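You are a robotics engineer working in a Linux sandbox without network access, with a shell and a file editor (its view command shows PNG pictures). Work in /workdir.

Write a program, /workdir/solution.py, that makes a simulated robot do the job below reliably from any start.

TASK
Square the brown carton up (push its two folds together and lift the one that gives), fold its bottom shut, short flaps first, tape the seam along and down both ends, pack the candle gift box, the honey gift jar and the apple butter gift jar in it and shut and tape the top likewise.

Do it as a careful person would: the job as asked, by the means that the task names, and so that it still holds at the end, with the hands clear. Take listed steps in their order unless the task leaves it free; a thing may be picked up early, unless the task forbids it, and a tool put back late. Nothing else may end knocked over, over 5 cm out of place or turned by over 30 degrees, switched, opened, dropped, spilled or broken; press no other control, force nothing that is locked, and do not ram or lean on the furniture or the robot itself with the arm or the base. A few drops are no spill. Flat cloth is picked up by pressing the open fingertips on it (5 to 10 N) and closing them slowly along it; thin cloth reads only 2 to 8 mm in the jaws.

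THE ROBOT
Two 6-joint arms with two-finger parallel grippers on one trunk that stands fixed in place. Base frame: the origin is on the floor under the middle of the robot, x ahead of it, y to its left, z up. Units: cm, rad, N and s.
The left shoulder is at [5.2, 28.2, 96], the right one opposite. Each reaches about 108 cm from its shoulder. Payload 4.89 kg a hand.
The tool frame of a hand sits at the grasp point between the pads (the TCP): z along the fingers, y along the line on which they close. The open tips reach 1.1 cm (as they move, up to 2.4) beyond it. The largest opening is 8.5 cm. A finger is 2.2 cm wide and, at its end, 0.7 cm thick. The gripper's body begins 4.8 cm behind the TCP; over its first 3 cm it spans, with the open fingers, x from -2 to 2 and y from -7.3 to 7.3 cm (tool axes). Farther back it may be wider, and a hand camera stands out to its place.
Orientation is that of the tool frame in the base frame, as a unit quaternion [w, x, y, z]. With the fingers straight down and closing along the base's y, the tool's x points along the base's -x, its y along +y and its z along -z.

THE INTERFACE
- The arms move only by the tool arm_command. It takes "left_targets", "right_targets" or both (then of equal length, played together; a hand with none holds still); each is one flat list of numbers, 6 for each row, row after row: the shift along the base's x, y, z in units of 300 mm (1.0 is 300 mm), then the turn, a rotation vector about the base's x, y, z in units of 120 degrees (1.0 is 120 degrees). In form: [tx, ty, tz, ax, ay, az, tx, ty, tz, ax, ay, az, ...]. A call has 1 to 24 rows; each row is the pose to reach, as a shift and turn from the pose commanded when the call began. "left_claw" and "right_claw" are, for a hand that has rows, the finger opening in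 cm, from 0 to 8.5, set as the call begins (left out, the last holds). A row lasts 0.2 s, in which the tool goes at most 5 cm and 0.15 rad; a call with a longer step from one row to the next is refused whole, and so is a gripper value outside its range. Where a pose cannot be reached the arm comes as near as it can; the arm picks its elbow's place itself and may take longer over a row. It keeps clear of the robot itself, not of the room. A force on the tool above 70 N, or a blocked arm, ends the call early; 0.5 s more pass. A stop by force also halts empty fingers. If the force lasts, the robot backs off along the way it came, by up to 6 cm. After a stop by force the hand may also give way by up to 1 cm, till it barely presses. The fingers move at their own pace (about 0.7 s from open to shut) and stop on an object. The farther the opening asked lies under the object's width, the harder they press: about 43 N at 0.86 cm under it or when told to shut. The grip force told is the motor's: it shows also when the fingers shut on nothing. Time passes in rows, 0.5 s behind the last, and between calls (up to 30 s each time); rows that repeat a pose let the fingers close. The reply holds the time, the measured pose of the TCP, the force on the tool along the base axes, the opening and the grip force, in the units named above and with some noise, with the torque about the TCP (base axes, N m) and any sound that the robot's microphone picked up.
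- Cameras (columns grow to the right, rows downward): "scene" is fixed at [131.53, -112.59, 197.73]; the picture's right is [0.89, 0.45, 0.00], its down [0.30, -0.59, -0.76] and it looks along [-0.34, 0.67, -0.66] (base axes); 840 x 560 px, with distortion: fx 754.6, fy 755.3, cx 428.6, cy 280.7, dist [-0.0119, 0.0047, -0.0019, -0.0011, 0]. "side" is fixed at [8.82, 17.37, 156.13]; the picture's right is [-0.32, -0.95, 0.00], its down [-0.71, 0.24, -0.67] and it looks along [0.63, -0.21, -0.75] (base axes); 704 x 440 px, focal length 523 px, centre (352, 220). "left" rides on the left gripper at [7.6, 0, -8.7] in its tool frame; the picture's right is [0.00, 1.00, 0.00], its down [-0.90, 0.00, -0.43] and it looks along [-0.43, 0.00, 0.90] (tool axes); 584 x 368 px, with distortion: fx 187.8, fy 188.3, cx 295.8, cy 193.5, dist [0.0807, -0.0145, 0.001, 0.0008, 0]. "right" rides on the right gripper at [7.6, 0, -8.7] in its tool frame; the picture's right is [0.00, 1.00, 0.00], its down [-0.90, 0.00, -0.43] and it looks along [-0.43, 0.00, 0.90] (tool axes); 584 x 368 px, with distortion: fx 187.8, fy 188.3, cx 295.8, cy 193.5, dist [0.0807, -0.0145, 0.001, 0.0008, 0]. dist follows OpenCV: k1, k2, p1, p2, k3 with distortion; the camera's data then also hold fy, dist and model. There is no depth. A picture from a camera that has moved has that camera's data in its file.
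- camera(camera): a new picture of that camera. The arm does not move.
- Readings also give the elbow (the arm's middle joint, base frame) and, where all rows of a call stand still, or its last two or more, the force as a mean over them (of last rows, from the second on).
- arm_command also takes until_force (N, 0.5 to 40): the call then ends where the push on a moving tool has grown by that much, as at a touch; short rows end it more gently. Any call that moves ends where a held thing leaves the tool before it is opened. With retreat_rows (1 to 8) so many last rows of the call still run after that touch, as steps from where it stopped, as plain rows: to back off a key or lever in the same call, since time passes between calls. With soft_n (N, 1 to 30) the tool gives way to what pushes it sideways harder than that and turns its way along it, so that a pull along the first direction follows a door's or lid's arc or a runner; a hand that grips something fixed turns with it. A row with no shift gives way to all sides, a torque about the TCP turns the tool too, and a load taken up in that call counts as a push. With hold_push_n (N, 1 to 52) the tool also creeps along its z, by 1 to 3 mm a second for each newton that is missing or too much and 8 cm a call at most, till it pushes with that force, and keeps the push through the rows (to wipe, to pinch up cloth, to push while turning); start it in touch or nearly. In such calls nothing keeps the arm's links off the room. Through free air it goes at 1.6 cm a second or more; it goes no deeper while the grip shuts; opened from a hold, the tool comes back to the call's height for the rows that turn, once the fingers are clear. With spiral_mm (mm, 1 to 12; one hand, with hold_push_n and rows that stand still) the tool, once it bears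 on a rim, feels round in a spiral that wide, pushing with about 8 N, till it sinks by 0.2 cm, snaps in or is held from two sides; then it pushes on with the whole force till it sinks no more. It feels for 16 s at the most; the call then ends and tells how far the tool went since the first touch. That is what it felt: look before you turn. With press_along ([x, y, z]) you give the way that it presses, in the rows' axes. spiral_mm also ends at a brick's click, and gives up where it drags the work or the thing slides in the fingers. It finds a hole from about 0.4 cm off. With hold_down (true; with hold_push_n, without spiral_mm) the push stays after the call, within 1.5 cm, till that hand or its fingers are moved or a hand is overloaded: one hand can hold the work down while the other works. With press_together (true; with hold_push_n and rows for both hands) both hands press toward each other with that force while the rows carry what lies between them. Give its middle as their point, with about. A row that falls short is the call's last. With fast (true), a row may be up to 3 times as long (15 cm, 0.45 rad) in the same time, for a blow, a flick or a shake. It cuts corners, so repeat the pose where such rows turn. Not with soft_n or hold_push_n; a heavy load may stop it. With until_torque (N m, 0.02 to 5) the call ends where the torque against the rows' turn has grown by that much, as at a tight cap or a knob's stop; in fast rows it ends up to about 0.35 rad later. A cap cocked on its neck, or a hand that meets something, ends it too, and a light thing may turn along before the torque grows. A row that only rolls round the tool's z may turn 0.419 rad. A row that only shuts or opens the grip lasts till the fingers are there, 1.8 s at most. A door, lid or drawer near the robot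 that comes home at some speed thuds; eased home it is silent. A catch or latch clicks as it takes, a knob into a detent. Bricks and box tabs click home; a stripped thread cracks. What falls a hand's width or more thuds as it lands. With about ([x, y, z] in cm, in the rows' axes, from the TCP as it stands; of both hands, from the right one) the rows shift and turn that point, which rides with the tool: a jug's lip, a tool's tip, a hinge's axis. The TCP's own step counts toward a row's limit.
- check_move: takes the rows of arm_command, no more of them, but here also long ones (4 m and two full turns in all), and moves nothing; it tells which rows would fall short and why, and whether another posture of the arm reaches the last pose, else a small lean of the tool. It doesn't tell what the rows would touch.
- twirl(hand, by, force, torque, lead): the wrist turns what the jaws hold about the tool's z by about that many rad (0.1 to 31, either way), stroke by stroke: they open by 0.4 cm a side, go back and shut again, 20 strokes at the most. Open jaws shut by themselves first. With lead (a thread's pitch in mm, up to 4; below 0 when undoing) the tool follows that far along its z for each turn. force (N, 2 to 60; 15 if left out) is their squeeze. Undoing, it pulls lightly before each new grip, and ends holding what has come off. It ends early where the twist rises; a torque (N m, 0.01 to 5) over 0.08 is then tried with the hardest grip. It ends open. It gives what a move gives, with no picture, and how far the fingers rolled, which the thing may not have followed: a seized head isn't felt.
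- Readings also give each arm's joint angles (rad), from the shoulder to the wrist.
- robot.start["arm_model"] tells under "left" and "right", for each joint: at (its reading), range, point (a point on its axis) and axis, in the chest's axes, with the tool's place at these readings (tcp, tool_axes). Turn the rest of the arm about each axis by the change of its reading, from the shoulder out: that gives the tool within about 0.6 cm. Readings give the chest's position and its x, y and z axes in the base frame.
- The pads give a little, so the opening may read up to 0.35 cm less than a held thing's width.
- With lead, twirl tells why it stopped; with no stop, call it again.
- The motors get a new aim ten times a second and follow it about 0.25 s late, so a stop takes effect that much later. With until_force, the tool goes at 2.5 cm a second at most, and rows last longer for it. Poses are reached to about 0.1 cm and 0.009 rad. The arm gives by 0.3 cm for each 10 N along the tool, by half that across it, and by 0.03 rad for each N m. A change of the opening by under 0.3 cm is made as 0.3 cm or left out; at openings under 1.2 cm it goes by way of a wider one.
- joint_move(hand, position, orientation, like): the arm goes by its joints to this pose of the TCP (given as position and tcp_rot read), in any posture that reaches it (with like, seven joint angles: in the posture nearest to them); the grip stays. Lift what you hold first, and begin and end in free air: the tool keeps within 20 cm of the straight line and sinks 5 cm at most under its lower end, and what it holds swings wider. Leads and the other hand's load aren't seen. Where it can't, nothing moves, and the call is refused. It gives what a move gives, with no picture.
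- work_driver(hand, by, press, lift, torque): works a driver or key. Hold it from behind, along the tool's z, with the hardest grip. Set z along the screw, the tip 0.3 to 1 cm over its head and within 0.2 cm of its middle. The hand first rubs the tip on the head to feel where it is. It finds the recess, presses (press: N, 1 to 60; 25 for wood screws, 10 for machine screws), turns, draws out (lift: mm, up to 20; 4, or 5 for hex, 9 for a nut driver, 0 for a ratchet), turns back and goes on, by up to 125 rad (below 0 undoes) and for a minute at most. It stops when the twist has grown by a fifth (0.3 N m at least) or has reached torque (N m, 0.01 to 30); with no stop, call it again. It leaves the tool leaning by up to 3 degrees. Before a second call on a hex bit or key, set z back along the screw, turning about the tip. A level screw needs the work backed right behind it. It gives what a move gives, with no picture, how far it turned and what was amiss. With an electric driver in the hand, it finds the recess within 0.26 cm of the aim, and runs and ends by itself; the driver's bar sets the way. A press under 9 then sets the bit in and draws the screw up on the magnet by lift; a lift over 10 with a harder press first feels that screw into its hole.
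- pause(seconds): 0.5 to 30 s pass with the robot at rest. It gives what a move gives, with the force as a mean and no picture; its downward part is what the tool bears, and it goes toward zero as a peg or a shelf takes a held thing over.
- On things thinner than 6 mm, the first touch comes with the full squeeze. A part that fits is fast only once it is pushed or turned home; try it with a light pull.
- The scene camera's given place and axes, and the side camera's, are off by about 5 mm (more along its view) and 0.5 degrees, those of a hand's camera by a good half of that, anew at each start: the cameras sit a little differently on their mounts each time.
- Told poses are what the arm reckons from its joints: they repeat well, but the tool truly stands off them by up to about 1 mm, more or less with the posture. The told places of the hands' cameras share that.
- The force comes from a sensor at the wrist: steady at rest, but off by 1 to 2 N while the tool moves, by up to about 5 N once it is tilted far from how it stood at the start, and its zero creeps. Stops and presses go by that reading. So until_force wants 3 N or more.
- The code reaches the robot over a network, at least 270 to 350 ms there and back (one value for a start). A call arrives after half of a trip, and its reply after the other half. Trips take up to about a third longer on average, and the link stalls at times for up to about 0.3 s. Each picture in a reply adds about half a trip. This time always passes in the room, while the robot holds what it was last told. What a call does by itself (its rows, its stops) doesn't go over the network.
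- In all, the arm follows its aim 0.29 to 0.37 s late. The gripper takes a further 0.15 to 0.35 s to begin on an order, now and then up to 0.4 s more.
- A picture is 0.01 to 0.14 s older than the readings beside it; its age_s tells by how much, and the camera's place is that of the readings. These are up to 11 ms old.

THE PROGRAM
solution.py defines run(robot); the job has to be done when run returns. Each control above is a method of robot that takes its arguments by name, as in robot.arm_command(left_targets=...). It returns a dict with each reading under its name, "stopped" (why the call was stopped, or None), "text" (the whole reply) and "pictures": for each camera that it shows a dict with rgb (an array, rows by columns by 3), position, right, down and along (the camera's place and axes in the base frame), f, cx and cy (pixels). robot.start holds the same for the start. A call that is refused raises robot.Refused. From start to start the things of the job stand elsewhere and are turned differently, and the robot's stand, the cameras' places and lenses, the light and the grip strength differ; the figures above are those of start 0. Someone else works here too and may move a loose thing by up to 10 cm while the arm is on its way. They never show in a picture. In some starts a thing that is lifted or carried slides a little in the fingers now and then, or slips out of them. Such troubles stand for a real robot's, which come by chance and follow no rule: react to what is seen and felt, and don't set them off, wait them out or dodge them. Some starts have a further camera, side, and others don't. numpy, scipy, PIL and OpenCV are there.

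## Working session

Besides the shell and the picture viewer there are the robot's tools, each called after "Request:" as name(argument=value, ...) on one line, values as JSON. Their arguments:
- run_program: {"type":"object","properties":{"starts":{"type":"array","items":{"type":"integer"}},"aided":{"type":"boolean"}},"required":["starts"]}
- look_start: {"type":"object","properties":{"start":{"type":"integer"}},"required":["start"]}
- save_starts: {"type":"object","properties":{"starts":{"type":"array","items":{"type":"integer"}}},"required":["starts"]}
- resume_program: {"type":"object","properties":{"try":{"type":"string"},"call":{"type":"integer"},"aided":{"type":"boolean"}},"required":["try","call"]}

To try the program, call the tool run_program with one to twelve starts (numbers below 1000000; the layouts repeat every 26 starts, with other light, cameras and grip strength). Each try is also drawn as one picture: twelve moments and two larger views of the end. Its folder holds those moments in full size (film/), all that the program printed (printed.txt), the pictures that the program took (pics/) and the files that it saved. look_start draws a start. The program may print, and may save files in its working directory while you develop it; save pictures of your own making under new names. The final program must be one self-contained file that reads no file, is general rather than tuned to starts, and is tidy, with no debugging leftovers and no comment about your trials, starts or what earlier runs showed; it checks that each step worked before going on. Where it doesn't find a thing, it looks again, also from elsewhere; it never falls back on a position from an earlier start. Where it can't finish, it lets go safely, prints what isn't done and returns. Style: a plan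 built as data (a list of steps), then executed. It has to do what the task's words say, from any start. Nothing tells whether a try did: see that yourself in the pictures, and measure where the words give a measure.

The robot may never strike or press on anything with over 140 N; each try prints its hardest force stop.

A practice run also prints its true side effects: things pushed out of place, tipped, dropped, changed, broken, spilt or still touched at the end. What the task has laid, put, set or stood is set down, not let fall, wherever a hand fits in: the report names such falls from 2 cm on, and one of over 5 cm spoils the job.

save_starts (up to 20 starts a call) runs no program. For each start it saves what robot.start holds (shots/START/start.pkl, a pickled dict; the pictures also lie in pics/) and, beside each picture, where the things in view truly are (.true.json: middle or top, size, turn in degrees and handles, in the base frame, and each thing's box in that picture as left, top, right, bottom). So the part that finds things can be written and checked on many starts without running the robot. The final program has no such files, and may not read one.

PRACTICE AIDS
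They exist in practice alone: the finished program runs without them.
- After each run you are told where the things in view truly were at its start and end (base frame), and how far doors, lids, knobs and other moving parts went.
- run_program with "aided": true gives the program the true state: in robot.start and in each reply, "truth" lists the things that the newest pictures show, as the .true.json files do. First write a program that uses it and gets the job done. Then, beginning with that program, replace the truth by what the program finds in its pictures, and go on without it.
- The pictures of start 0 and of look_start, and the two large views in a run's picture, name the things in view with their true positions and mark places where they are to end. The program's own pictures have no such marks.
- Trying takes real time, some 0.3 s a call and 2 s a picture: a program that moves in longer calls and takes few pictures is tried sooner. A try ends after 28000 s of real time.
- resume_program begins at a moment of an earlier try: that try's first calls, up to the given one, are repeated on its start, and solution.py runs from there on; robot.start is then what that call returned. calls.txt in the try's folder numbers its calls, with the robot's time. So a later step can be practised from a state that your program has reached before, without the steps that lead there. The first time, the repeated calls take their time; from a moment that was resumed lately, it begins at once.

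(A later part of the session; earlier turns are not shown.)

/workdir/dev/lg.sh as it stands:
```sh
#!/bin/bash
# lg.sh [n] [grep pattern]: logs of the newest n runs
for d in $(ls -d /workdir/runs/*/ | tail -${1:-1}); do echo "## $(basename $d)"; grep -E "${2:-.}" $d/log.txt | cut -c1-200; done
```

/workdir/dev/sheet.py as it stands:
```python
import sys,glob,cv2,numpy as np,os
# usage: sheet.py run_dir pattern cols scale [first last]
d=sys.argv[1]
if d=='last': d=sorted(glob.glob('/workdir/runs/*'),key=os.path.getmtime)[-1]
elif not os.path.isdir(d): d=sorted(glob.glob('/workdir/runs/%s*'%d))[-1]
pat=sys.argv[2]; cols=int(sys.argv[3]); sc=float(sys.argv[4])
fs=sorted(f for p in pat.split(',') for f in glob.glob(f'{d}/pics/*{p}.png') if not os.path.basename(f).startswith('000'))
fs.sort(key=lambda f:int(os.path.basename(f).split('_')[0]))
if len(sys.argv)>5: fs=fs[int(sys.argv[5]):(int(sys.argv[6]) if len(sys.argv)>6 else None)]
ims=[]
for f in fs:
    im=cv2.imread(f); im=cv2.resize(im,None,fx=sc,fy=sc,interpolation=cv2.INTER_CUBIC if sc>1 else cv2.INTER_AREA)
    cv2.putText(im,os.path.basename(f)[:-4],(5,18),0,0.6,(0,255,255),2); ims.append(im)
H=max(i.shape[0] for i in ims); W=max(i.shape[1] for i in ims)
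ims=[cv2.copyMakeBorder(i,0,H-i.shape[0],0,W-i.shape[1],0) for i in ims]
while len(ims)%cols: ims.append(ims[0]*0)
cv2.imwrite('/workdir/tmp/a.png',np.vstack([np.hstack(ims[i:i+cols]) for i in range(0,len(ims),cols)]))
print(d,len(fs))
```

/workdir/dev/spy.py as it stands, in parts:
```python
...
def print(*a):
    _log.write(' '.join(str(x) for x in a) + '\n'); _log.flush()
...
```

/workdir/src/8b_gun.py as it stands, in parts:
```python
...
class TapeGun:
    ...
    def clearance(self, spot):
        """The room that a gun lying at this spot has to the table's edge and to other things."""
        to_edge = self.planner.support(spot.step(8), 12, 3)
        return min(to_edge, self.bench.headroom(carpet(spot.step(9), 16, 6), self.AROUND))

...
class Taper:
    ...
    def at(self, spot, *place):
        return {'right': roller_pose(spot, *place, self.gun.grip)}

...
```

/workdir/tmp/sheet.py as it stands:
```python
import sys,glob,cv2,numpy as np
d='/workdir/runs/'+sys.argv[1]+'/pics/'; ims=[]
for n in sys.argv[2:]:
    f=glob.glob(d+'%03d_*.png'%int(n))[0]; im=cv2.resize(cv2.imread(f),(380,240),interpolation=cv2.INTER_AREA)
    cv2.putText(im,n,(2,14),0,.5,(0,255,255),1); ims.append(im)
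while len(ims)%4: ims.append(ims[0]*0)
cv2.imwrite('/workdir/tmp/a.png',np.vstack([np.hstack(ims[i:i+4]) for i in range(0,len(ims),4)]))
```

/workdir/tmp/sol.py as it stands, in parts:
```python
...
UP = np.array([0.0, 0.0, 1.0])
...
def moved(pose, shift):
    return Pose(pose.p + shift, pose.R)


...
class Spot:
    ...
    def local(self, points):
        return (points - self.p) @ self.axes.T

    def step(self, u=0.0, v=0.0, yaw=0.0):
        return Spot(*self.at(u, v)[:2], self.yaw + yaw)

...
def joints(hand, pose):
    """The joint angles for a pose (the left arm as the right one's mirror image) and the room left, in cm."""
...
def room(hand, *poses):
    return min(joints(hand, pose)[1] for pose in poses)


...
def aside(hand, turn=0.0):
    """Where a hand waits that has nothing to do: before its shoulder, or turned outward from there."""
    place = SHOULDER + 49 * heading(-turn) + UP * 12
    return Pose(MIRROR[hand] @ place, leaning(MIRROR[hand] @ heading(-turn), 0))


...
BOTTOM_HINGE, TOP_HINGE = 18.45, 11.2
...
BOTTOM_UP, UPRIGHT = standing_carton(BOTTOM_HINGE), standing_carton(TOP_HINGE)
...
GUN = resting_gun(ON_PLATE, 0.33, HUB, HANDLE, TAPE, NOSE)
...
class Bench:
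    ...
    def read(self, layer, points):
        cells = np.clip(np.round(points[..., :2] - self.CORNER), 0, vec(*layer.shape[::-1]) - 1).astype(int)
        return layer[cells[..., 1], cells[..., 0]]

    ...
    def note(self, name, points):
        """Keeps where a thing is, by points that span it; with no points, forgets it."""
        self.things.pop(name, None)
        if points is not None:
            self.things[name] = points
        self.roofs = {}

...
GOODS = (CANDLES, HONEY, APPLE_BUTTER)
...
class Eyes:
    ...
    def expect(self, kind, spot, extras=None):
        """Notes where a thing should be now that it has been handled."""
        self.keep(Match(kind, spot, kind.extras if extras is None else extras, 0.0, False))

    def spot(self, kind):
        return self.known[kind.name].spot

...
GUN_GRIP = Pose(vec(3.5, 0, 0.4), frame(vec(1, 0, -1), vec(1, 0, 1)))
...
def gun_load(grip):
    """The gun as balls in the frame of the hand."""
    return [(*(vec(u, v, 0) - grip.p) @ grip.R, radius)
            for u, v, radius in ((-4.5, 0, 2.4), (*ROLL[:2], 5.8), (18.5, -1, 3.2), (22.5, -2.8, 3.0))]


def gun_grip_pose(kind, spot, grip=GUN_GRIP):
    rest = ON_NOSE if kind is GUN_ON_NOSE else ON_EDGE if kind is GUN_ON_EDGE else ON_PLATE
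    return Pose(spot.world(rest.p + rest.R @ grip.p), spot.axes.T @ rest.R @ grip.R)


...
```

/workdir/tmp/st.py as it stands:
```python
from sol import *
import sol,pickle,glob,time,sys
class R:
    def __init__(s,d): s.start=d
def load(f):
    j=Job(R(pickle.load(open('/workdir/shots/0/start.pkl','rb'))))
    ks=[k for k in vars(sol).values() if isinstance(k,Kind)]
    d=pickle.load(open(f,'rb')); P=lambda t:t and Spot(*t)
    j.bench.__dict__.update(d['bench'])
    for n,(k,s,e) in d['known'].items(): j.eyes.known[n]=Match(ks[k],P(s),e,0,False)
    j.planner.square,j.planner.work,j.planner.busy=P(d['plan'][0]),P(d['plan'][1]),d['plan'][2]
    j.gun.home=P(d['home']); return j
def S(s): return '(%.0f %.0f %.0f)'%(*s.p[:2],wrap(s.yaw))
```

```bash
cd /workdir; dev/lg.sh 10 '^-- |fell|Not done|^recover:|^tidy:|^tape the|letting|gauge:|let_down|hold .*False|still held|SLIP|cannot' | cut -c1-110 | sed 's/Not done: lay the carton on its side.*/OK/'
```

```text
## 119_start13
-- DROP 272 rise 0.88
   fell False [-22.   0.  37.] yaw 0 tilt 90 carton (array([ 0., -0.]), -2)
recover: the tape gun is not to be found
recover: the tape gun is not to be found
recover: the tape gun is not to be found
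recover: the tape gun is not to be found
recover: the tape gun is not to be found
Not done: tape the bottom; lay the carton on its side; stand it on its bottom; spread the long top flaps; pack
## 119_start15
-- DROP 250 rise 0.87
   fell True [-16.   9.   3.] yaw 117 tilt 0 carton (array([ 5., -1.]), -5)
-- DROP 377 over 0.55
   fell False [ 4. 12. 39.] yaw 0 tilt 90 carton (array([0., 0.]), -1)
-- DROP 452 rise 0.54
   fell True [-20.   1.   5.] yaw 167 tilt 90 carton (array([ 7., -0.]), -2)
-- DROP 542 over 0.07
   fell True [-20.  16.   5.] yaw -136 tilt 90 carton (array([-0., -0.]), -2)
OK
## 119_start19
-- DROP 246 over 0.99
   fell True [28.  8.  3.] yaw -150 tilt 176 carton (array([-0.,  0.]), 0)
-- DROP 391 down 0.32
   fell True [40.  9.  3.] yaw -156 tilt 176 carton (array([-0.,  0.]), -1)
-- END GRIP 490 4.7
   hold 499 DANGLES [0. 0. 0.] pitch 0.0 False
   gauge: the tape gun has slid too far in the fingers
   hold 500 DANGLES [0. 0. 0.] pitch 0.0 False
   do 500 let_down
   !! 505 put_back.let_down ['SLIP z 34 16']
letting go: the tape gun has slipped from the right hand
   fell True [34. 10.  9.] yaw 60 tilt 67 carton (array([-0.,  0.]), 0)
-- DROP 589 rise 0.24
   fell True [-3. -4.  3.] yaw 118 tilt 0 carton (array([12.,  2.]), 13)
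recover: the tape gun is not to be found
recover: the tape gun is not to be found
recover: the tape gun is not to be found
recover: the tape gun is not to be found
recover: the tape gun is not to be found
Not done: tape the bottom; lay the carton on its side; stand it on its bottom; spread the long top flaps; pack
## 119_start20
   !! 179 lay_strip.up_far_end ['SLIP z 22 33', 'heard: thud']
tape the bottom: the tape gun has slipped from the right hand
   !! 180 let_go.back_off ['SLIP z 23 33']
   hold 295 DANGLES [0.1 0.  0. ] pitch 0.0 False
   !! 339 attempt3._drop ['SLIP z 34 37']
cannot drop the tape gun has slipped from the right hand
tidy: the tape gun is out of reach
tidy: the tape gun is out of reach
tidy: the tape gun is out of reach
tidy: the tape gun is out of reach
tidy: the tape gun is out of reach
Not done: tape the bottom; lay the carton on its side; stand it on its bottom; spread the long top flaps; pack
## 119_start23
   !! 32 set_down.travel ['SLIP z 10 34']
-- DROP 265 over 0.56
   fell False [ 4.  4. 38.] yaw 13 tilt 94 carton (array([-3., -0.]), 4)
recover: the tape gun does not come to lie where it can be taken
recover: the tape gun does not come to lie where it can be taken
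recover: the tape gun does not come to lie where it can be taken
recover: the tape gun does not come to lie where it can be taken
recover: the tape gun does not come to lie where it can be taken
Not done: tape the bottom; lay the carton on its side; stand it on its bottom; spread the long top flaps; pack
## 119_start24
-- DROP 267 over 0.87
   fell True [27. 20.  3.] yaw 137 tilt 0 carton (array([-5., -5.]), -9)
-- DROP 362 down 0.33
   fell True [32. 10.  3.] yaw -158 tilt 176 carton (array([-0.,  0.]), -1)
-- DROP 489 over 0.34
   fell True [14. 10.  5.] yaw 161 tilt 90 carton None
recover: the carton is not to be found
recover: the carton is not to be found
recover: the carton is not to be found
recover: the carton is not to be found
recover: the carton is not to be found
Not done: tape the bottom; lay the carton on its side; stand it on its bottom; spread the long top flaps; pack
## 119_start4
-- DROP 268 down 0.32
   fell True [ 35. -11.   3.] yaw -154 tilt 179 carton None
-- DROP 388 over 0.27
   fell True [-25. -13.   3.] yaw 101 tilt 174 carton (array([5., 1.]), -1)
recover: a pose is out of reach
recover: a pose is out of reach
recover: a pose is out of reach
recover: the tape gun is not to be seen as it should be
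recover: a pose is out of reach
Not done: tape the bottom; lay the carton on its side; stand it on its bottom; spread the long top flaps; pack
## 119_start5
-- DROP 244 over 0.04
   fell True [-17.   8.   5.] yaw 168 tilt 90 carton None
   hold 302  [ 0.1 -0.   0.1] pitch -12.8 False
   hold 310  [ 0.1 -0.   0.1] pitch -12.8 False
-- DROP 354 down 0.51
   fell True [35. 14.  5.] yaw -171 tilt 90 carton (array([-0.,  0.]), -1)
recover: the tape gun is out of reach
recover: the tape gun is out of reach
recover: the tape gun is out of reach
recover: the tape gun is out of reach
recover: the tape gun is out of reach
Not done: tape the bottom; lay the carton on its side; stand it on its bottom; spread the long top flaps; pack
## 119_start7
   !! 129 attempt2.fold_long_flaps ['SLIP z 24 24']
tape the bottom: a pose was out of reach
   hold 213  [ 2.  -0.3 -2.1] pitch -1.6 False
letting go: a pose was out of reach
tape the bottom: a pose was out of reach
letting go: a pose was out of reach
tape the bottom: there is no free way for the arms
-- END GRIP 344 7.4
   hold 353 DANGLES [0. 0. 0.] pitch 0.0 False
   gauge: the tape gun has slid too far in the fingers
   hold 354  [ 1.3 -0.1 -4.3] pitch -37.3 False
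   !! 356 carry_home.travel ['SLIP z 34 9']
letting go: the tape gun has slipped from the right hand
   fell True [37. 27.  3.] yaw 94 tilt 176 carton (array([-7.,  2.]), -2)
   !! 441 attempt3._drop ['SLIP z 34 40', 'heard: thud']
cannot drop the tape gun has slipped from the right hand
recover: the tape gun is out of reach
recover: the tape gun is out of reach
recover: the tape gun is out of reach
recover: the tape gun is out of reach
recover: the tape gun is out of reach
Not done: tape the bottom; lay the carton on its side; stand it on its bottom; spread the long top flaps; pack
## 119_start9
   !! 160 gauge.travel ['SLIP z 30 12']
tape the bottom: the tape gun has slipped from the right hand
-- END GRIP 285 4.3
   fell True [53.  9.  3.] yaw 55 tilt 0 carton None
-- DROP 339 down 0.73
   fell True [35.  7.  3.] yaw -176 tilt 176 carton (array([-0., -0.]), -1)
   !! 483 _drop.travel ['SLIP z 34 16']
cannot drop the tape gun has slipped from the right hand
-- DROP 552 over 0.53
   fell True [-11.  28.   4.] yaw -149 tilt 22 carton (array([-1., -7.]), 6)
recover: the right hand did not meet what it felt for
tidy: the right hand did not meet what it felt for
tidy: a pose was out of reach
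letting go: a pose was out of reach
tidy: the right hand did not meet what it felt for
tidy: the right hand did not meet what it felt for
tidy: a pose was out of reach
letting go: a pose was out of reach
Not done: tape the bottom; lay the carton on its side; stand it on its bottom; spread the long top flaps; pack
```

```bash
cd /workdir; cat > tmp/t69.py <<'EOF'
import glob,re,collections
C=collections.OrderedDict()
for d in sorted(glob.glob('/workdir/runs/1[01]*_start*')):
    try: L=open(d+'/log.txt').read().split('\n')
    except: continue
    run=d.split('/')[-1][:3]
    idx=[i for i,l in enumerate(L) if l.startswith('-- DROP')]
    for k,i in enumerate(idx):
        ph=L[i].split()[3]
        seg=L[i:idx[k+1] if k+1<len(idx) else len(L)]
        fail=k+1==len(idx) and any(l.startswith('Not done: tape') for l in seg)
        c=C.setdefault(run,collections.defaultdict(lambda:[0,0])); c[ph][0]+=1; c[ph][1]+=fail
        if fail and run<'119': print(d.split('/')[-1],L[i],'|',[l for l in seg if 'fell' in l][0][:70],'|',seg[-3][:50])
for r,c in C.items(): print(r,dict(c))
EOF
python3 tmp/t69.py; grep -h "SLIP" runs/0[5-9]*/log.txt runs/1*/log.txt 2>/dev/null | awk '{print $3}' | sort | uniq -c | sort -rn | head -20
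```

```text
106_start0 -- DROP 239 over 0.39 |    fell True [-6.  0. 35.] yaw -16 tilt 90 carton (array([0., 0.]), 0) | recover: the tape gun is not to be found
106_start1 -- DROP 255 travel 0.73 |    fell True [26.  8.  9.] yaw 157 tilt 90 carton (array([-0.,  0.]),  | recover: the tape gun is not to be seen as it shou
106_start22 -- DROP 283 over 0.31 |    fell True [-8.  0. 35.] yaw -12 tilt 90 carton (array([-0., -0.]),  | recover: the tape gun is not to be found
106_start4 -- DROP 387 travel 0.11 |    fell False [ 48. -43.  44.] yaw 86 tilt 26 carton (array([-0.,  0.] | recover: the tape gun is not to be found
106_start7 -- DROP 335 over 0.40 |    fell True [-6.  0. 35.] yaw -17 tilt 90 carton (array([0., 0.]), -1 | recover: the tape gun is not to be found
107_start0 -- DROP 773 rise 0.04 |    fell False [-22.   0.  28.] yaw 1 tilt 90 carton (array([ 2., -1.]) | recover: the tape gun is not to be found
107_start10 -- DROP 458 over 0.38 |    fell False [-5. -0. 38.] yaw -1 tilt 90 carton (array([-0.,  0.]),  | tidy: the tape gun does not come to lie where it c
107_start22 -- DROP 243 over 0.98 |    fell False [21.  0. 40.] yaw 110 tilt 90 carton (array([-4., -0.]), | recover: the tape gun is not to be found
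107_start4 -- DROP 308 rise 0.56 |    fell False [-22.   1.  34.] yaw 10 tilt 95 carton (array([-0.,  0.] | recover: the tape gun is not to be found
107_start7 -- DROP 422 rise 0.85 |    fell False [-22.   0.  37.] yaw 0 tilt 90 carton (array([-0.,  0.]) | recover: the tape gun is not to be found
111_start4 -- DROP 410 travel 0.27 |    fell False [ 42. -27.  41.] yaw 172 tilt 31 carton (array([-0.,  0. | tidy: a hand met something on its way
113_start14 -- DROP 682 down 0.69 |    fell True [45. -2.  5.] yaw -176 tilt 90 carton (array([ 0., -0.]), | tidy: the tape gun is out of reach
113_start7 -- DROP 590 down 0.80 |    fell False [28.  1. 26.] yaw 91 tilt 97 carton (array([-0.,  0.]),  | recover: the tape gun is not to be found
106 {'over': [9, 3], 'travel': [3, 2], 'rise': [4, 0], 'down': [1, 0]}
107 {'rise': [5, 3], 'travel': [7, 0], 'over': [3, 2]}
111 {'down': [4, 0], 'travel': [10, 1]}
113 {'down': [6, 2], 'travel': [11, 0]}
119 {'rise': [4, 2], 'over': [9, 4], 'down': [5, 1]}
     13 set_down.travel
     10 put_back.travel
      8 gauge.travel
      6 set_aside.pick
      6 attempt2.fold_long_flaps
      3 tape.lay_strip
      3 pack.pick
      3 _drop.travel
      2 let_go.back_off
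      2 lay_strip.along_seam
      2 attempt3._drop
      1 square.open_up
      1 put_back.let_down
      1 lay_strip.withdraw
      1 lay_strip.up_far_end
      1 lay_strip.down_near_end
      1 experiment.travel
      1 carry_home.travel
```

```bash
cd /workdir; dev/b.sh final; cat > tmp/t70.py <<'EOF'
from st import *
best={}
for d in sorted(glob.glob('/workdir/runs/*_start*')):
    n=int(d.split('start')[-1]); fs=glob.glob(d+'/state_*.pkl')
    if len(fs)>=13: best[n%26]=fs
def states(what):
    for n in sorted(best):
        f=[f for f in best[n] if pickle.load(open(f,'rb'))['what']==what]
        if f: yield n,load(f[0])
if __name__=='__main__':
  for n,j in states('tape the bottom'):
    w=j.planner.work; top=BOTTOM_HINGE+.4; a=j.arms
    j.bench.note(GUN.name,None); a.load['right']=gun_load(GUN_GRIP); j.eyes.expect(BOTTOM_UP,w,(90,)*4)
    gifts=[w.local(j.eyes.spot(k).p).round().astype(int)[:2].tolist() for k in GOODS]
    free=[v for v in range(10,60) if min(j.bench.read(j.bench.ground,w.at(u,v)) for u in (0,))<=0 and max(j.bench.read(j.bench.ground,w.at(u,v)) for u in range(-15,25,3))<=0]
    res=[]
    for h in (4,8,12,16,20):
        b=(-99,)
        for v,yaw in itertools.product((14,17,20),(0,20,40)):
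            ps=[moved(gun_grip_pose(GUN,w.step(u,v,yaw)),UP*h) for u in range(-24,20,6)]
            m=min(min(a.clearance({'left':joints('left',aside('left',40))[0],'right':joints('right',q)[0]},['right']).min(),room('right',q)) for q in ps)
            b=max(b,(round(m),v,yaw))
        res.append(b)
    print(n,gifts,'free to',max(free,default=0),'home',w.local(j.eyes.spot(GUN).p).round()[:2],*['%d(%d,%d)'%r for r in res])
EOF
cd tmp; python3 t70.py; grep -n "def tip(" -A24 /workdir/src_100/8b_gun.py
```

```text
0 [[-27, 26], [-38, 14], [-36, 2]] free to 40 home [50.  1.] -2(20,0) 1(20,0) 3(20,20) 5(20,40) 6(17,20)
1 [[-10, 29], [-34, -9], [-28, 14]] free to 36 home [60. -4.] -2(20,0) 2(20,0) 3(20,20) 5(20,40) 6(17,20)
2 [[-26, 21], [-34, -7], [-12, 29]] free to 38 home [61. -1.] -3(20,0) 0(20,0) 3(20,20) 6(20,20) 6(20,20)
3 [[-27, 20], [-4, 33], [-35, -7]] free to 35 home [62. -2.] -2(20,0) 2(20,0) 3(20,20) 6(20,20) 6(17,20)
4 [[76, -46], [24, 20], [28, 6]] free to 29 home [ 45. -63.] -5(20,20) -1(20,20) 3(20,0) 6(20,0) 7(20,0)
5 [[-38, 15], [-25, 27], [-35, -2]] free to 37 home [50.  9.] -2(20,0) 0(17,0) 2(20,40) 5(20,40) 4(20,40)
6 [[-29, 30], [-39, 17], [-37, 4]] free to 40 home [53.  8.] -2(20,0) 0(20,0) 3(20,20) 5(20,40) 5(20,40)
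7 [[-4, 32], [-28, 13], [-19, 25]] free to 38 home [63.  4.] -2(20,0) 0(17,0) 2(20,40) 5(20,40) 5(17,40)
8 [[-30, 17], [-17, 27], [-35, -4]] free to 36 home [54. -3.] -3(20,0) 1(20,0) 3(20,20) 6(20,20) 6(17,20)
9 [[-19, 30], [-5, 27], [-31, 13]] free to 38 home [60. 10.] -3(17,0) 0(17,0) 3(20,20) 5(20,40) 6(17,20)
10 [[-29, 19], [-14, 30], [-35, -1]] free to 38 home [58.  6.] -3(20,0) 1(20,0) 3(20,20) 6(20,20) 6(20,20)
11 [[-39, 11], [-26, 24], [-35, -7]] free to 36 home [44.  2.] -3(20,0) 1(20,0) 3(20,20) 6(20,20) 6(17,20)
12 [[-29, 18], [-14, 25], [-34, -9]] free to 33 home [56. -1.] -3(17,0) 0(17,0) 3(20,20) 6(20,20) 8(20,20)
13 [[77, -50], [24, 12], [-27, -12]] free to 26 home [ 54. -64.] -2(20,0) 0(20,0) 2(20,0) 3(17,20) 6(17,20)
14 [[-18, 32], [-34, -7], [-27, 14]] free to 32 home [48.  6.] -2(20,0) 1(20,0) 3(20,20) 4(20,40) 6(17,20)
15 [[-32, 25], [-41, 8], [-35, -3]] free to 33 home [52. -2.] -2(20,0) 1(20,0) 3(20,20) 4(20,40) 6(17,20)
16 [[-22, 30], [-35, 20], [-36, 8]] free to 58 home [42.  1.] -2(20,0) 1(20,0) 3(20,20) 5(20,20) 6(17,20)
17 [[-29, 17], [-27, -5], [-14, 27]] free to 42 home [52. 10.] -3(20,0) 0(20,0) 3(20,20) 5(20,40) 6(17,20)
18 [[-30, 16], [-32, -7], [-40, 4]] free to 33 home [46.  6.] -3(20,0) 1(20,0) 3(20,20) 6(20,20) 6(20,20)
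19 [[-24, 23], [-32, 12], [-35, -3]] free to 29 home [54. 14.] -2(20,0) 1(20,0) 1(20,20) 3(17,20) 6(17,20)
20 [[-24, 24], [-7, 29], [-34, 11]] free to 33 home [59. -7.] -3(20,0) 0(20,0) 4(20,0) 6(20,20) 7(20,20)
21 [[-39, 13], [-24, 20], [-35, -3]] free to 35 home [53.  6.] -2(20,0) 1(20,0) 3(20,20) 5(20,40) 6(17,20)
22 [[-20, 27], [-29, 13], [-34, -1]] free to 38 home [54. -2.] -3(20,0) 1(20,0) 4(20,0) 6(20,20) 6(20,20)
23 [[-37, 19], [-31, 36], [-39, 2]] free to 59 home [45. -2.] -3(20,0) 1(20,0) 3(20,0) 4(20,20) 6(17,20)
24 [[-24, 24], [-34, 12], [-34, -3]] free to 40 home [55.  9.] -2(20,0) 0(17,0) 2(20,40) 5(20,40) 4(20,40)
25 [[-15, 31], [-35, -2], [-23, 17]] free to 42 home [52. 18.] -2(20,0) 1(20,0) 3(20,20) 5(20,40) 6(17,20)
182:    def tip(self, spot):
183-        """Pushes a gun that stands on edge over onto its side plate."""
184-        above, beside, *through = tipping_poses(spot)
185-        self.arms.travel({'right': above}, {'right': 0})
186-        self.arms.approach({'right': beside})
187-        self.arms.move(*({'right': pose} for pose in through), step=0.5, until=12)
188-        self.arms.shift('right', UP * 8)
189-        self.eyes.expect(GUN, spot.step(0, -9))
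190-
191-    def look_closely(self, kind):
192-        def look(match):
193-            return self.eyes.look_from({'right': over_grip(gun_grip_pose(kind, match.spot))})
194-
195-        return self.eyes.inspect(look, kind, tolerance=2.0).spot
196-
197-    def close_on(self, kind, grip, opening, load):
198-        self.arms.travel({'right': over_grip(grip)}, {'right': 6})
199-        self.arms.move({'right': over_grip(grip, 4)})
200-        self.arms.approach({'right': grip})
201-        self.arms.grip('right', kind, opening, 2.2, load)
202-
203-    def flip(self):
204-        """Turns over a gun that lies plate up. Held lightly by the end of its handle, it pivots in the fingers."""
205-        spot = self.look_closely(GUN_PLATE_UP)
206-        up, down = flipping_poses(spot)
```

```bash
cd /workdir; for s in 5 7 20; do grep -n "see .* gun\|do " runs/119_start$s/log.txt | tail -22 | head -6 | cut -c1-120; ls runs/119_start$s/pics | grep png | tail -3 | tr '\n' ' '; ls runs/119_start$s/state* | tail -30 | xargs -n1 basename | tr '\n' ' '; echo; done; python3 - <<'EOF'
import glob,cv2,numpy as np
ims=[]
for s in (5,7,20):
    fs=sorted(glob.glob('/workdir/runs/119_start%d/pics/*.png'%s),key=lambda f:int(f.split('/')[-1].split('_')[0]))
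    r=[f for f in fs if 'right' in f][-1]; sc=[f for f in fs if 'scene' in f][-1]
    ims.append(np.vstack([cv2.resize(cv2.imread(r),(500,315)),cv2.resize(cv2.imread(sc),(500,333))]))
cv2.imwrite('/workdir/tmp/a.png',np.hstack(ims))
EOF
grep -n "def tipping_poses" -A12 src_100/8b_gun.py
```

```text
49:   see 280 gun 55.2 17.8 -82  s283.04 err 0.1 -0.0 1 tilt 0
50:   do 281 drag
51:   see 293 gun 54.4 13.9 -80  s277.58 err 0.1 0.0 1 tilt 0
52:   see 295 gun 54.1 13.5 -80  s84.07 err -0.3 0.3 1 tilt 0
58:   do 322 carton by [ -8. -11.] h 13.05
61:   see 335 gun 103.7 -34.6 22  s327.59 err -0.9 -0.3 1 tilt 0
454_right.png 458_right.png 460_right.png state_0.pkl state_102.pkl state_111.pkl state_12.pkl state_247.pkl state_331.pkl state_357.pkl state_45.pkl state_79.pkl state_92.pkl 
128:   see 369 gun-plate 105.6 -19.3 50  s144.77 
131:   do 372 carton by [ 7. -0.] h 13.05
134:   see 385 gun-plate 105.4 -19.4 48  s153.58 err -0.2 -0.6 1 tilt 176
135:   do 386 drag
136:   see 398 gun-plate 93.8 -23.2 43  s170.89 err -0.4 -0.3 0 tilt 176
137:   see 402 gun-plate 93.8 -23.2 43  s172.75 err -0.4 -0.3 0 tilt 176
525_right.png 529_right.png 531_right.png state_0.pkl state_110.pkl state_12.pkl state_120.pkl state_130.pkl state_358.pkl state_381.pkl state_441.pkl state_61.pkl state_97.pkl 
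41:   see 189 gun-edge 93.7 -51.5 120  s177.89 err -0.4 0.1 -2 tilt 90
44:   see 196 gun-edge 93.8 -51.8 118  s210.66 err -0.1 0.1 -0 tilt 90
45:   do 197 lay_down
46:   do goal [ 96.1 -40.5] -60.0 ease 5.3
47:   see 212 gun 95.8 -41.4 -52  s305.24 err -0.4 -0.2 1 tilt 0
48:   see 214 gun 95.5 -41.2 -52  s121.54 err -0.1 -0.1 1 tilt 0
422_right.png 426_right.png 428_right.png state_0.pkl state_109.pkl state_119.pkl state_12.pkl state_128.pkl state_339.pkl state_351.pkl state_61.pkl state_96.pkl 
12:def tipping_poses(spot):
13-    """Shut fingertips coming down beside the hub of a gun on edge, then pushing it on and upward, as it tilts."""
14-    points = [spot.at(ROLL[0], v, z) for v, z in ((8, 19), (8, 8.3), (4, 8.3), (0, 10.4), (-5, 10.4))]
15-    for tilt in range(0, 51, 5):
16-        R = leaning(outward('right', points[1]), tilt)
17-        poses = [Pose(point - R[:, 2] * tip_reach(0), R) for point in points]
18-        if room('right', *poses) > 2.5:
19-            break
20-    return poses
21-
22-
23-def flipping_poses(spot):
24-    """The hand on the end of the handle: raising it until the gun hangs, and, rolled over, laying it down again."""
```

View /workdir/tmp/a.png

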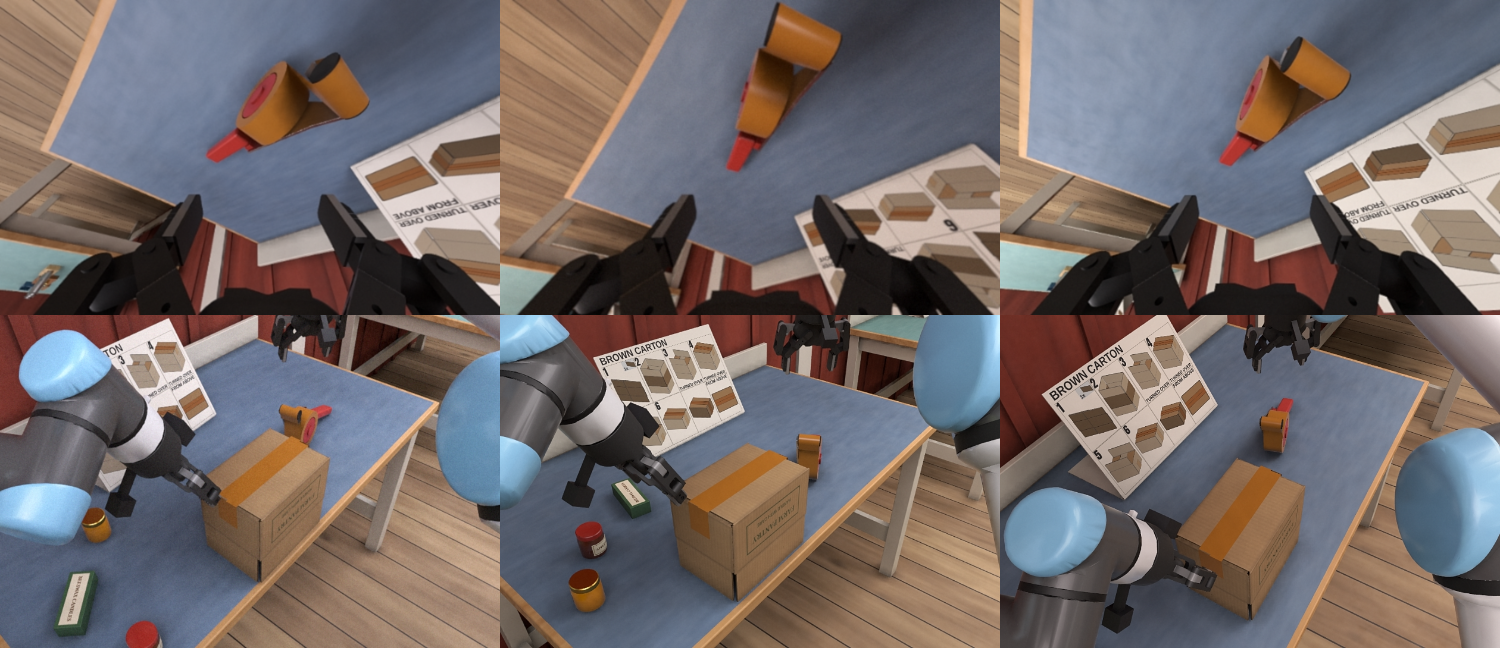

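```bash
cd /workdir; grep -n -A22 "== tape the bottom" runs/119_start7/log.txt | cut -c1-210 | head -48; echo; grep -B3 -A10 -m1 "recover: a pose is out" runs/119_start4/log.txt | cut -c1-160; echo; grep -A14 "DROP 589" runs/119_start19/log.txt | cut -c1-140; echo; grep -B6 -A6 "hold 295" runs/119_start20/log.txt | cut -c1-140
```

```text
31:== tape the bottom call 130 t 358
32-   see 134 botup 67.8 -6.2 -46 [90, 90, 36, 54] s805.06 err -0.0 0.2 -0 [94, 88, 53, 53]
33-   see 138 gun 115.8 -47.1 40  s319.95 err -0.3 0.1 1 tilt 0
34-   do 139 drag
35-   see 152 gun 104.3 -38.4 -18  s320.32 err -0.3 0.1 1 tilt 0
36-   see 155 gun 104.2 -38.5 -18  s152.98 err -0.3 0.2 1 tilt 0
37-   see 163 botup 67.7 -6.1 -46 [90, 90, 52, 50] s403.34 err 0.1 0.2 -0 [94, 88, 53, 53]
38-   hold 167  [-0.2 -0.1  0.7] pitch -10.1 True
39-   hold 184  [-0.  -0.1  0.7] pitch -10.1 True
40-   hold 187  [-0.  -0.1  0.7] pitch -10.1 True
41-   force 209 along_seam.roll 30
42-   !! 211 lay_strip.down_near_end ['right hand out of reach, approached as far as the arm can: row 22 (row 22: the arm would meet the other arm; s']
43-   force 211 lay_strip.down_near_end 30
44-   text ['left_joint angles: [0.066, 0.639, 0.0, 1.574, 2.154, 0.485, -2.707]', 'right_joint angles: [0.946, 0.394, 0.0, 1.712, 2.812, 2.368, -0.412]', 'right hand out of reach, approached as far as the arm 
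45-      right [ 53.4   7.2 112. ] [ 0.78  0.26  1.72  2.68  2.08 -0.38] 22.1
46-      right [ 52.2   8.3 111.8] [ 0.82  0.28  1.71  2.69  2.15 -0.38] 20.3
47-      right [ 51.1   9.5 111. ] [ 0.87  0.32  1.71  2.73  2.23 -0.39] 18.3
48-      right [ 50.1  10.5 110. ] [ 0.91  0.36  1.71  2.77  2.3  -0.4 ] 16.4
49-      right [ 49.2  11.5 108.8] [ 0.95  0.4   1.71  2.81  2.38 -0.42] 14.6
50-      right [ 48.3  12.4 107.3] [ 0.99  0.45  1.71  2.87  2.46 -0.45] 12.6
51-      right [ 48.   12.7 106.7] [ 1.    0.48  1.71  2.9   2.49 -0.46] 11.8
52-tape the bottom: a pose was out of reach
53-   hold 213  [ 2.  -0.3 -2.1] pitch -1.6 False

   see 421 gun-plate 26.3 -12.3 40  s146.16 err 0.1 -0.3 -1 tilt 175
   see 425 gun-plate 26.2 -12.4 40  s141.34 err 0.2 -0.3 -1 tilt 175
   do 426 drag
recover: a pose is out of reach
   see 431 gun-plate 26.2 -12.4 40  s140.92 err 0.2 -0.3 -1 tilt 175
   do 432 drag
recover: a pose is out of reach
   see 437 gun-plate 26.2 -12.4 40  s141.23 err 0.2 -0.3 -1 tilt 175
   do 438 drag
recover: a pose is out of reach
   see 443 gun-plate 26.3 -12.4 39  s142.20 err 0.2 -0.3 -0 tilt 175
   do 444 drag
   see 457 gun 22.1 -13.6 -156  s10.40 err -4.0 -0.1 9 tilt 174
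   see 461 gun 56.3 5.4 -5  s147.91 err -28.8 -20.1 38 tilt 174

-- DROP 589 rise 0.24
   fell True [-3. -4.  3.] yaw 118 tilt 0 carton (array([12.,  2.]), 13)
== recover call 592 t 1584
   see 595 botup 66.4 -9.8 -42 [-12, 90, 90, 90] s257.01 err 9.7 3.7 11 [91, 90, 90, 90]
   seek 602 tape gun False
   seek 611 tape gun False
   seek 619 tape gun False
   seek 628 tape gun False
recover: the tape gun is not to be found
   see 632 botup 67.4 -8.8 -26 [6, 40, 90, 90] s337.06 err 9.8 -0.3 -5 [91, 90, 90, 90]
   see 634 botup 67.0 -9.4 -22 [-2, 40, 90, 90] s318.66 err 10.0 -0.4 -9 [91, 90, 90, 90]
   seek 641 tape gun False
   seek 650 tape gun False
   seek 658 tape gun False
   seek 667 tape gun False

   see 196 gun-edge 93.8 -51.8 118  s210.66 err -0.1 0.1 -0 tilt 90
   do 197 lay_down
   do goal [ 96.1 -40.5] -60.0 ease 5.3
   see 212 gun 95.8 -41.4 -52  s305.24 err -0.4 -0.2 1 tilt 0
   see 214 gun 95.5 -41.2 -52  s121.54 err -0.1 -0.1 1 tilt 0
   see 222 botup 64.6 -11.7 -45 [90, 86, 58, 56] s532.77 err -0.5 0.3 1 [94, 88, 53, 53]
   hold 295 DANGLES [0.1 0.  0. ] pitch 0.0 False
   see 303 botup 64.4 -11.3 -44 [90, 71, 90, 90] s953.73 err -0.0 0.2 -1 [94, 92, 90, 90]
   see 307 gun 110.4 -47.6 33  s289.77 err -0.6 0.1 1 tilt 0
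   see 311 gun 110.4 -47.6 33  s315.93 err -0.6 0.1 1 tilt 0
   do 312 drag
   see 324 gun 105.0 -45.7 3  s310.58 err -0.7 0.0 1 tilt 0
   see 327 gun 104.5 -45.7 3  s144.47 err -0.2 0.0 1 tilt 0
```

```bash
cd /workdir; grep -n "def look(" -A14 src/7_carton.py; grep -n "def settle" -A16 src/7_carton.py;  grep -n "def give_way" -A24 src/7_carton.py; grep -n "def tape(" -A6 src_092/8b_gun.py src_100/8b_gun.py | cut -c1-150; ls runs/119_start19/pics | grep png | sort -n | awk -F_ '$1>640 && $1<725' | tr '\n' ' '
```

```text
18:    def look(self, *kinds):
19-        return self.eyes.inspect(lambda match: self.eyes.look_from(watch_poses(match)), *kinds)
20-
21-    def come_down(self, poses, claws, height=7.0):
22-        self.arms.travel(lifted(poses, height), claws)
23-        self.arms.approach(poses)
24-
25-    def rise(self, height):
26-        poses = lifted(self.arms.aim, height)
27-        self.arms.move({hand: within_reach(hand, poses[hand]) for hand in HANDS}, step=2.0)
28-
29-    def slide_once(self, route):
30-        """Takes the flat carton along a route under two fingertips, set as far apart as the arms allow."""
31-        def worth(choice):
32-            stations = [slide_poses(spot, *choice) for spot in (route[0], route[len(route) // 2], route[-1])]
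169:    def settle(self, kind):
170-        """Finds the standing carton, and takes it back to the work spot if it has come far from there."""
171-        match = self.look(kind)
172-        return match if match.spot.near(self.planner.work, 3, 8) else self.take_to(match, self.planner.work)
173-
174-    def give_way(self, name):
175-        """Takes the standing carton away from a thing that has fallen beside it. Tells whether there was any need."""
176-        def worth(goal):
177-            route = [match.spot.toward(goal, share) for share in (0.2, 0.6, 1)]
178-            others = min(planner.bench.headroom(carpet(spot, END, SIDE), ('table', 'carton', name)) for spot in route)
179-            lack = min(self.best_hold([goal], height)[0] - 2, others - 2, planner.support(goal, END, SIDE) - 1, 0)
180-            gaps = min(distance_to(goal, points), 16) + 3 * min(distance_to(route[0], points), 2)
181-            return gaps + 10 * lack - 0.1 * norm(goal.p - match.spot.p)
182-
183-        planner, match, points = self.planner, self.eyes.known['carton'], extent(self.eyes.known[name])
184-        if match.kind not in (BOTTOM_UP, UPRIGHT) or distance_to(match.spot, points) > 12:
185-            return False
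174:    def give_way(self, name):
175-        """Takes the standing carton away from a thing that has fallen beside it. Tells whether there was any need."""
176-        def worth(goal):
177-            route = [match.spot.toward(goal, share) for share in (0.2, 0.6, 1)]
178-            others = min(planner.bench.headroom(carpet(spot, END, SIDE), ('table', 'carton', name)) for spot in route)
179-            lack = min(self.best_hold([goal], height)[0] - 2, others - 2, planner.support(goal, END, SIDE) - 1, 0)
180-            gaps = min(distance_to(goal, points), 16) + 3 * min(distance_to(route[0], points), 2)
181-            return gaps + 10 * lack - 0.1 * norm(goal.p - match.spot.p)
182-
183-        planner, match, points = self.planner, self.eyes.known['carton'], extent(self.eyes.known[name])
184-        if match.kind not in (BOTTOM_UP, UPRIGHT) or distance_to(match.spot, points) > 12:
185-            return False
186-        match = self.look(match.kind)
187-        height = self.grip_height(match)
188-        steps = [heading(way) * length for way in range(0, 360, 20) for length in (6, 11, 16)]
189-        self.take_to(match, max((match.spot.step(*step[:2]) for step in steps), key=worth))
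190-        return True
191-
192-    def bend(self, poses, angles, seconds, guarded=()):
193-        """Takes a pair of flaps through angles and holds them at the last. Both hands must feel their flap there."""
194-        rest = {hand: self.arms.force(hand) for hand in HANDS}
195-        if guarded and self.arms.move(*map(poses, guarded), step=0.5, until=20):
196-            self.arms.move(poses(guarded[0]), step=1.0)
197-            raise Jammed('the flaps catch on something')
198-        self.arms.move(*map(poses, angles), step=0.7)
src_092/8b_gun.py:439:    def tape(self, kind, hinge):
src_092/8b_gun.py-440-        if self.eyes.astray(GUN):
src_092/8b_gun.py-441-            self.look_by_left(kind)
src_092/8b_gun.py-442-        self.gun.clear_away()
src_092/8b_gun.py-443-        spot = self.carton.settle(kind).spot
src_092/8b_gun.py-444-        if self.eyes.sees_tape(spot, hinge + 0.4):
src_092/8b_gun.py-445-            return
--
src_100/8b_gun.py:507:    def tape(self, kind, hinge):
src_100/8b_gun.py-508-        if self.eyes.astray(GUN):
src_100/8b_gun.py-509-            self.look_by_left(kind)
src_100/8b_gun.py-510-        self.gun.clear_away()
src_100/8b_gun.py-511-        spot = self.carton.settle(kind).spot
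src_100/8b_gun.py-512-        if self.eyes.sees_tape(spot, hinge + 0.4):
src_100/8b_gun.py-513-            return
648_scene.png 651_left.png 654_right.png 656_right.png 657_scene.png 658_side.png 661_left.png 662_right.png 664_left.png 665_right.png 666_scene.png 667_side.png 669_left.png 670_right.png 672_left.png 673_right.png 674_scene.png 675_side.png 678_left.png 679_right.png 681_left.png 682_right.png 683_scene.png 684_side.png 688_left.png 690_left.png 693_right.png 695_right.png 696_scene.png 697_side.png 700_left.png 701_right.png 703_left.png 704_right.png 705_scene.png 706_side.png 708_left.png 709_right.png 711_left.png 712_right.png 713_scene.png 714_side.png 717_left.png 718_right.png 720_left.png 721_right.png 722_scene.png 723_side.png 
```

```bash
cd /workdir; python3 tmp/sheet.py 119_start19 651 654 656 657 658 661 662 665
```

```text
(no output)
```

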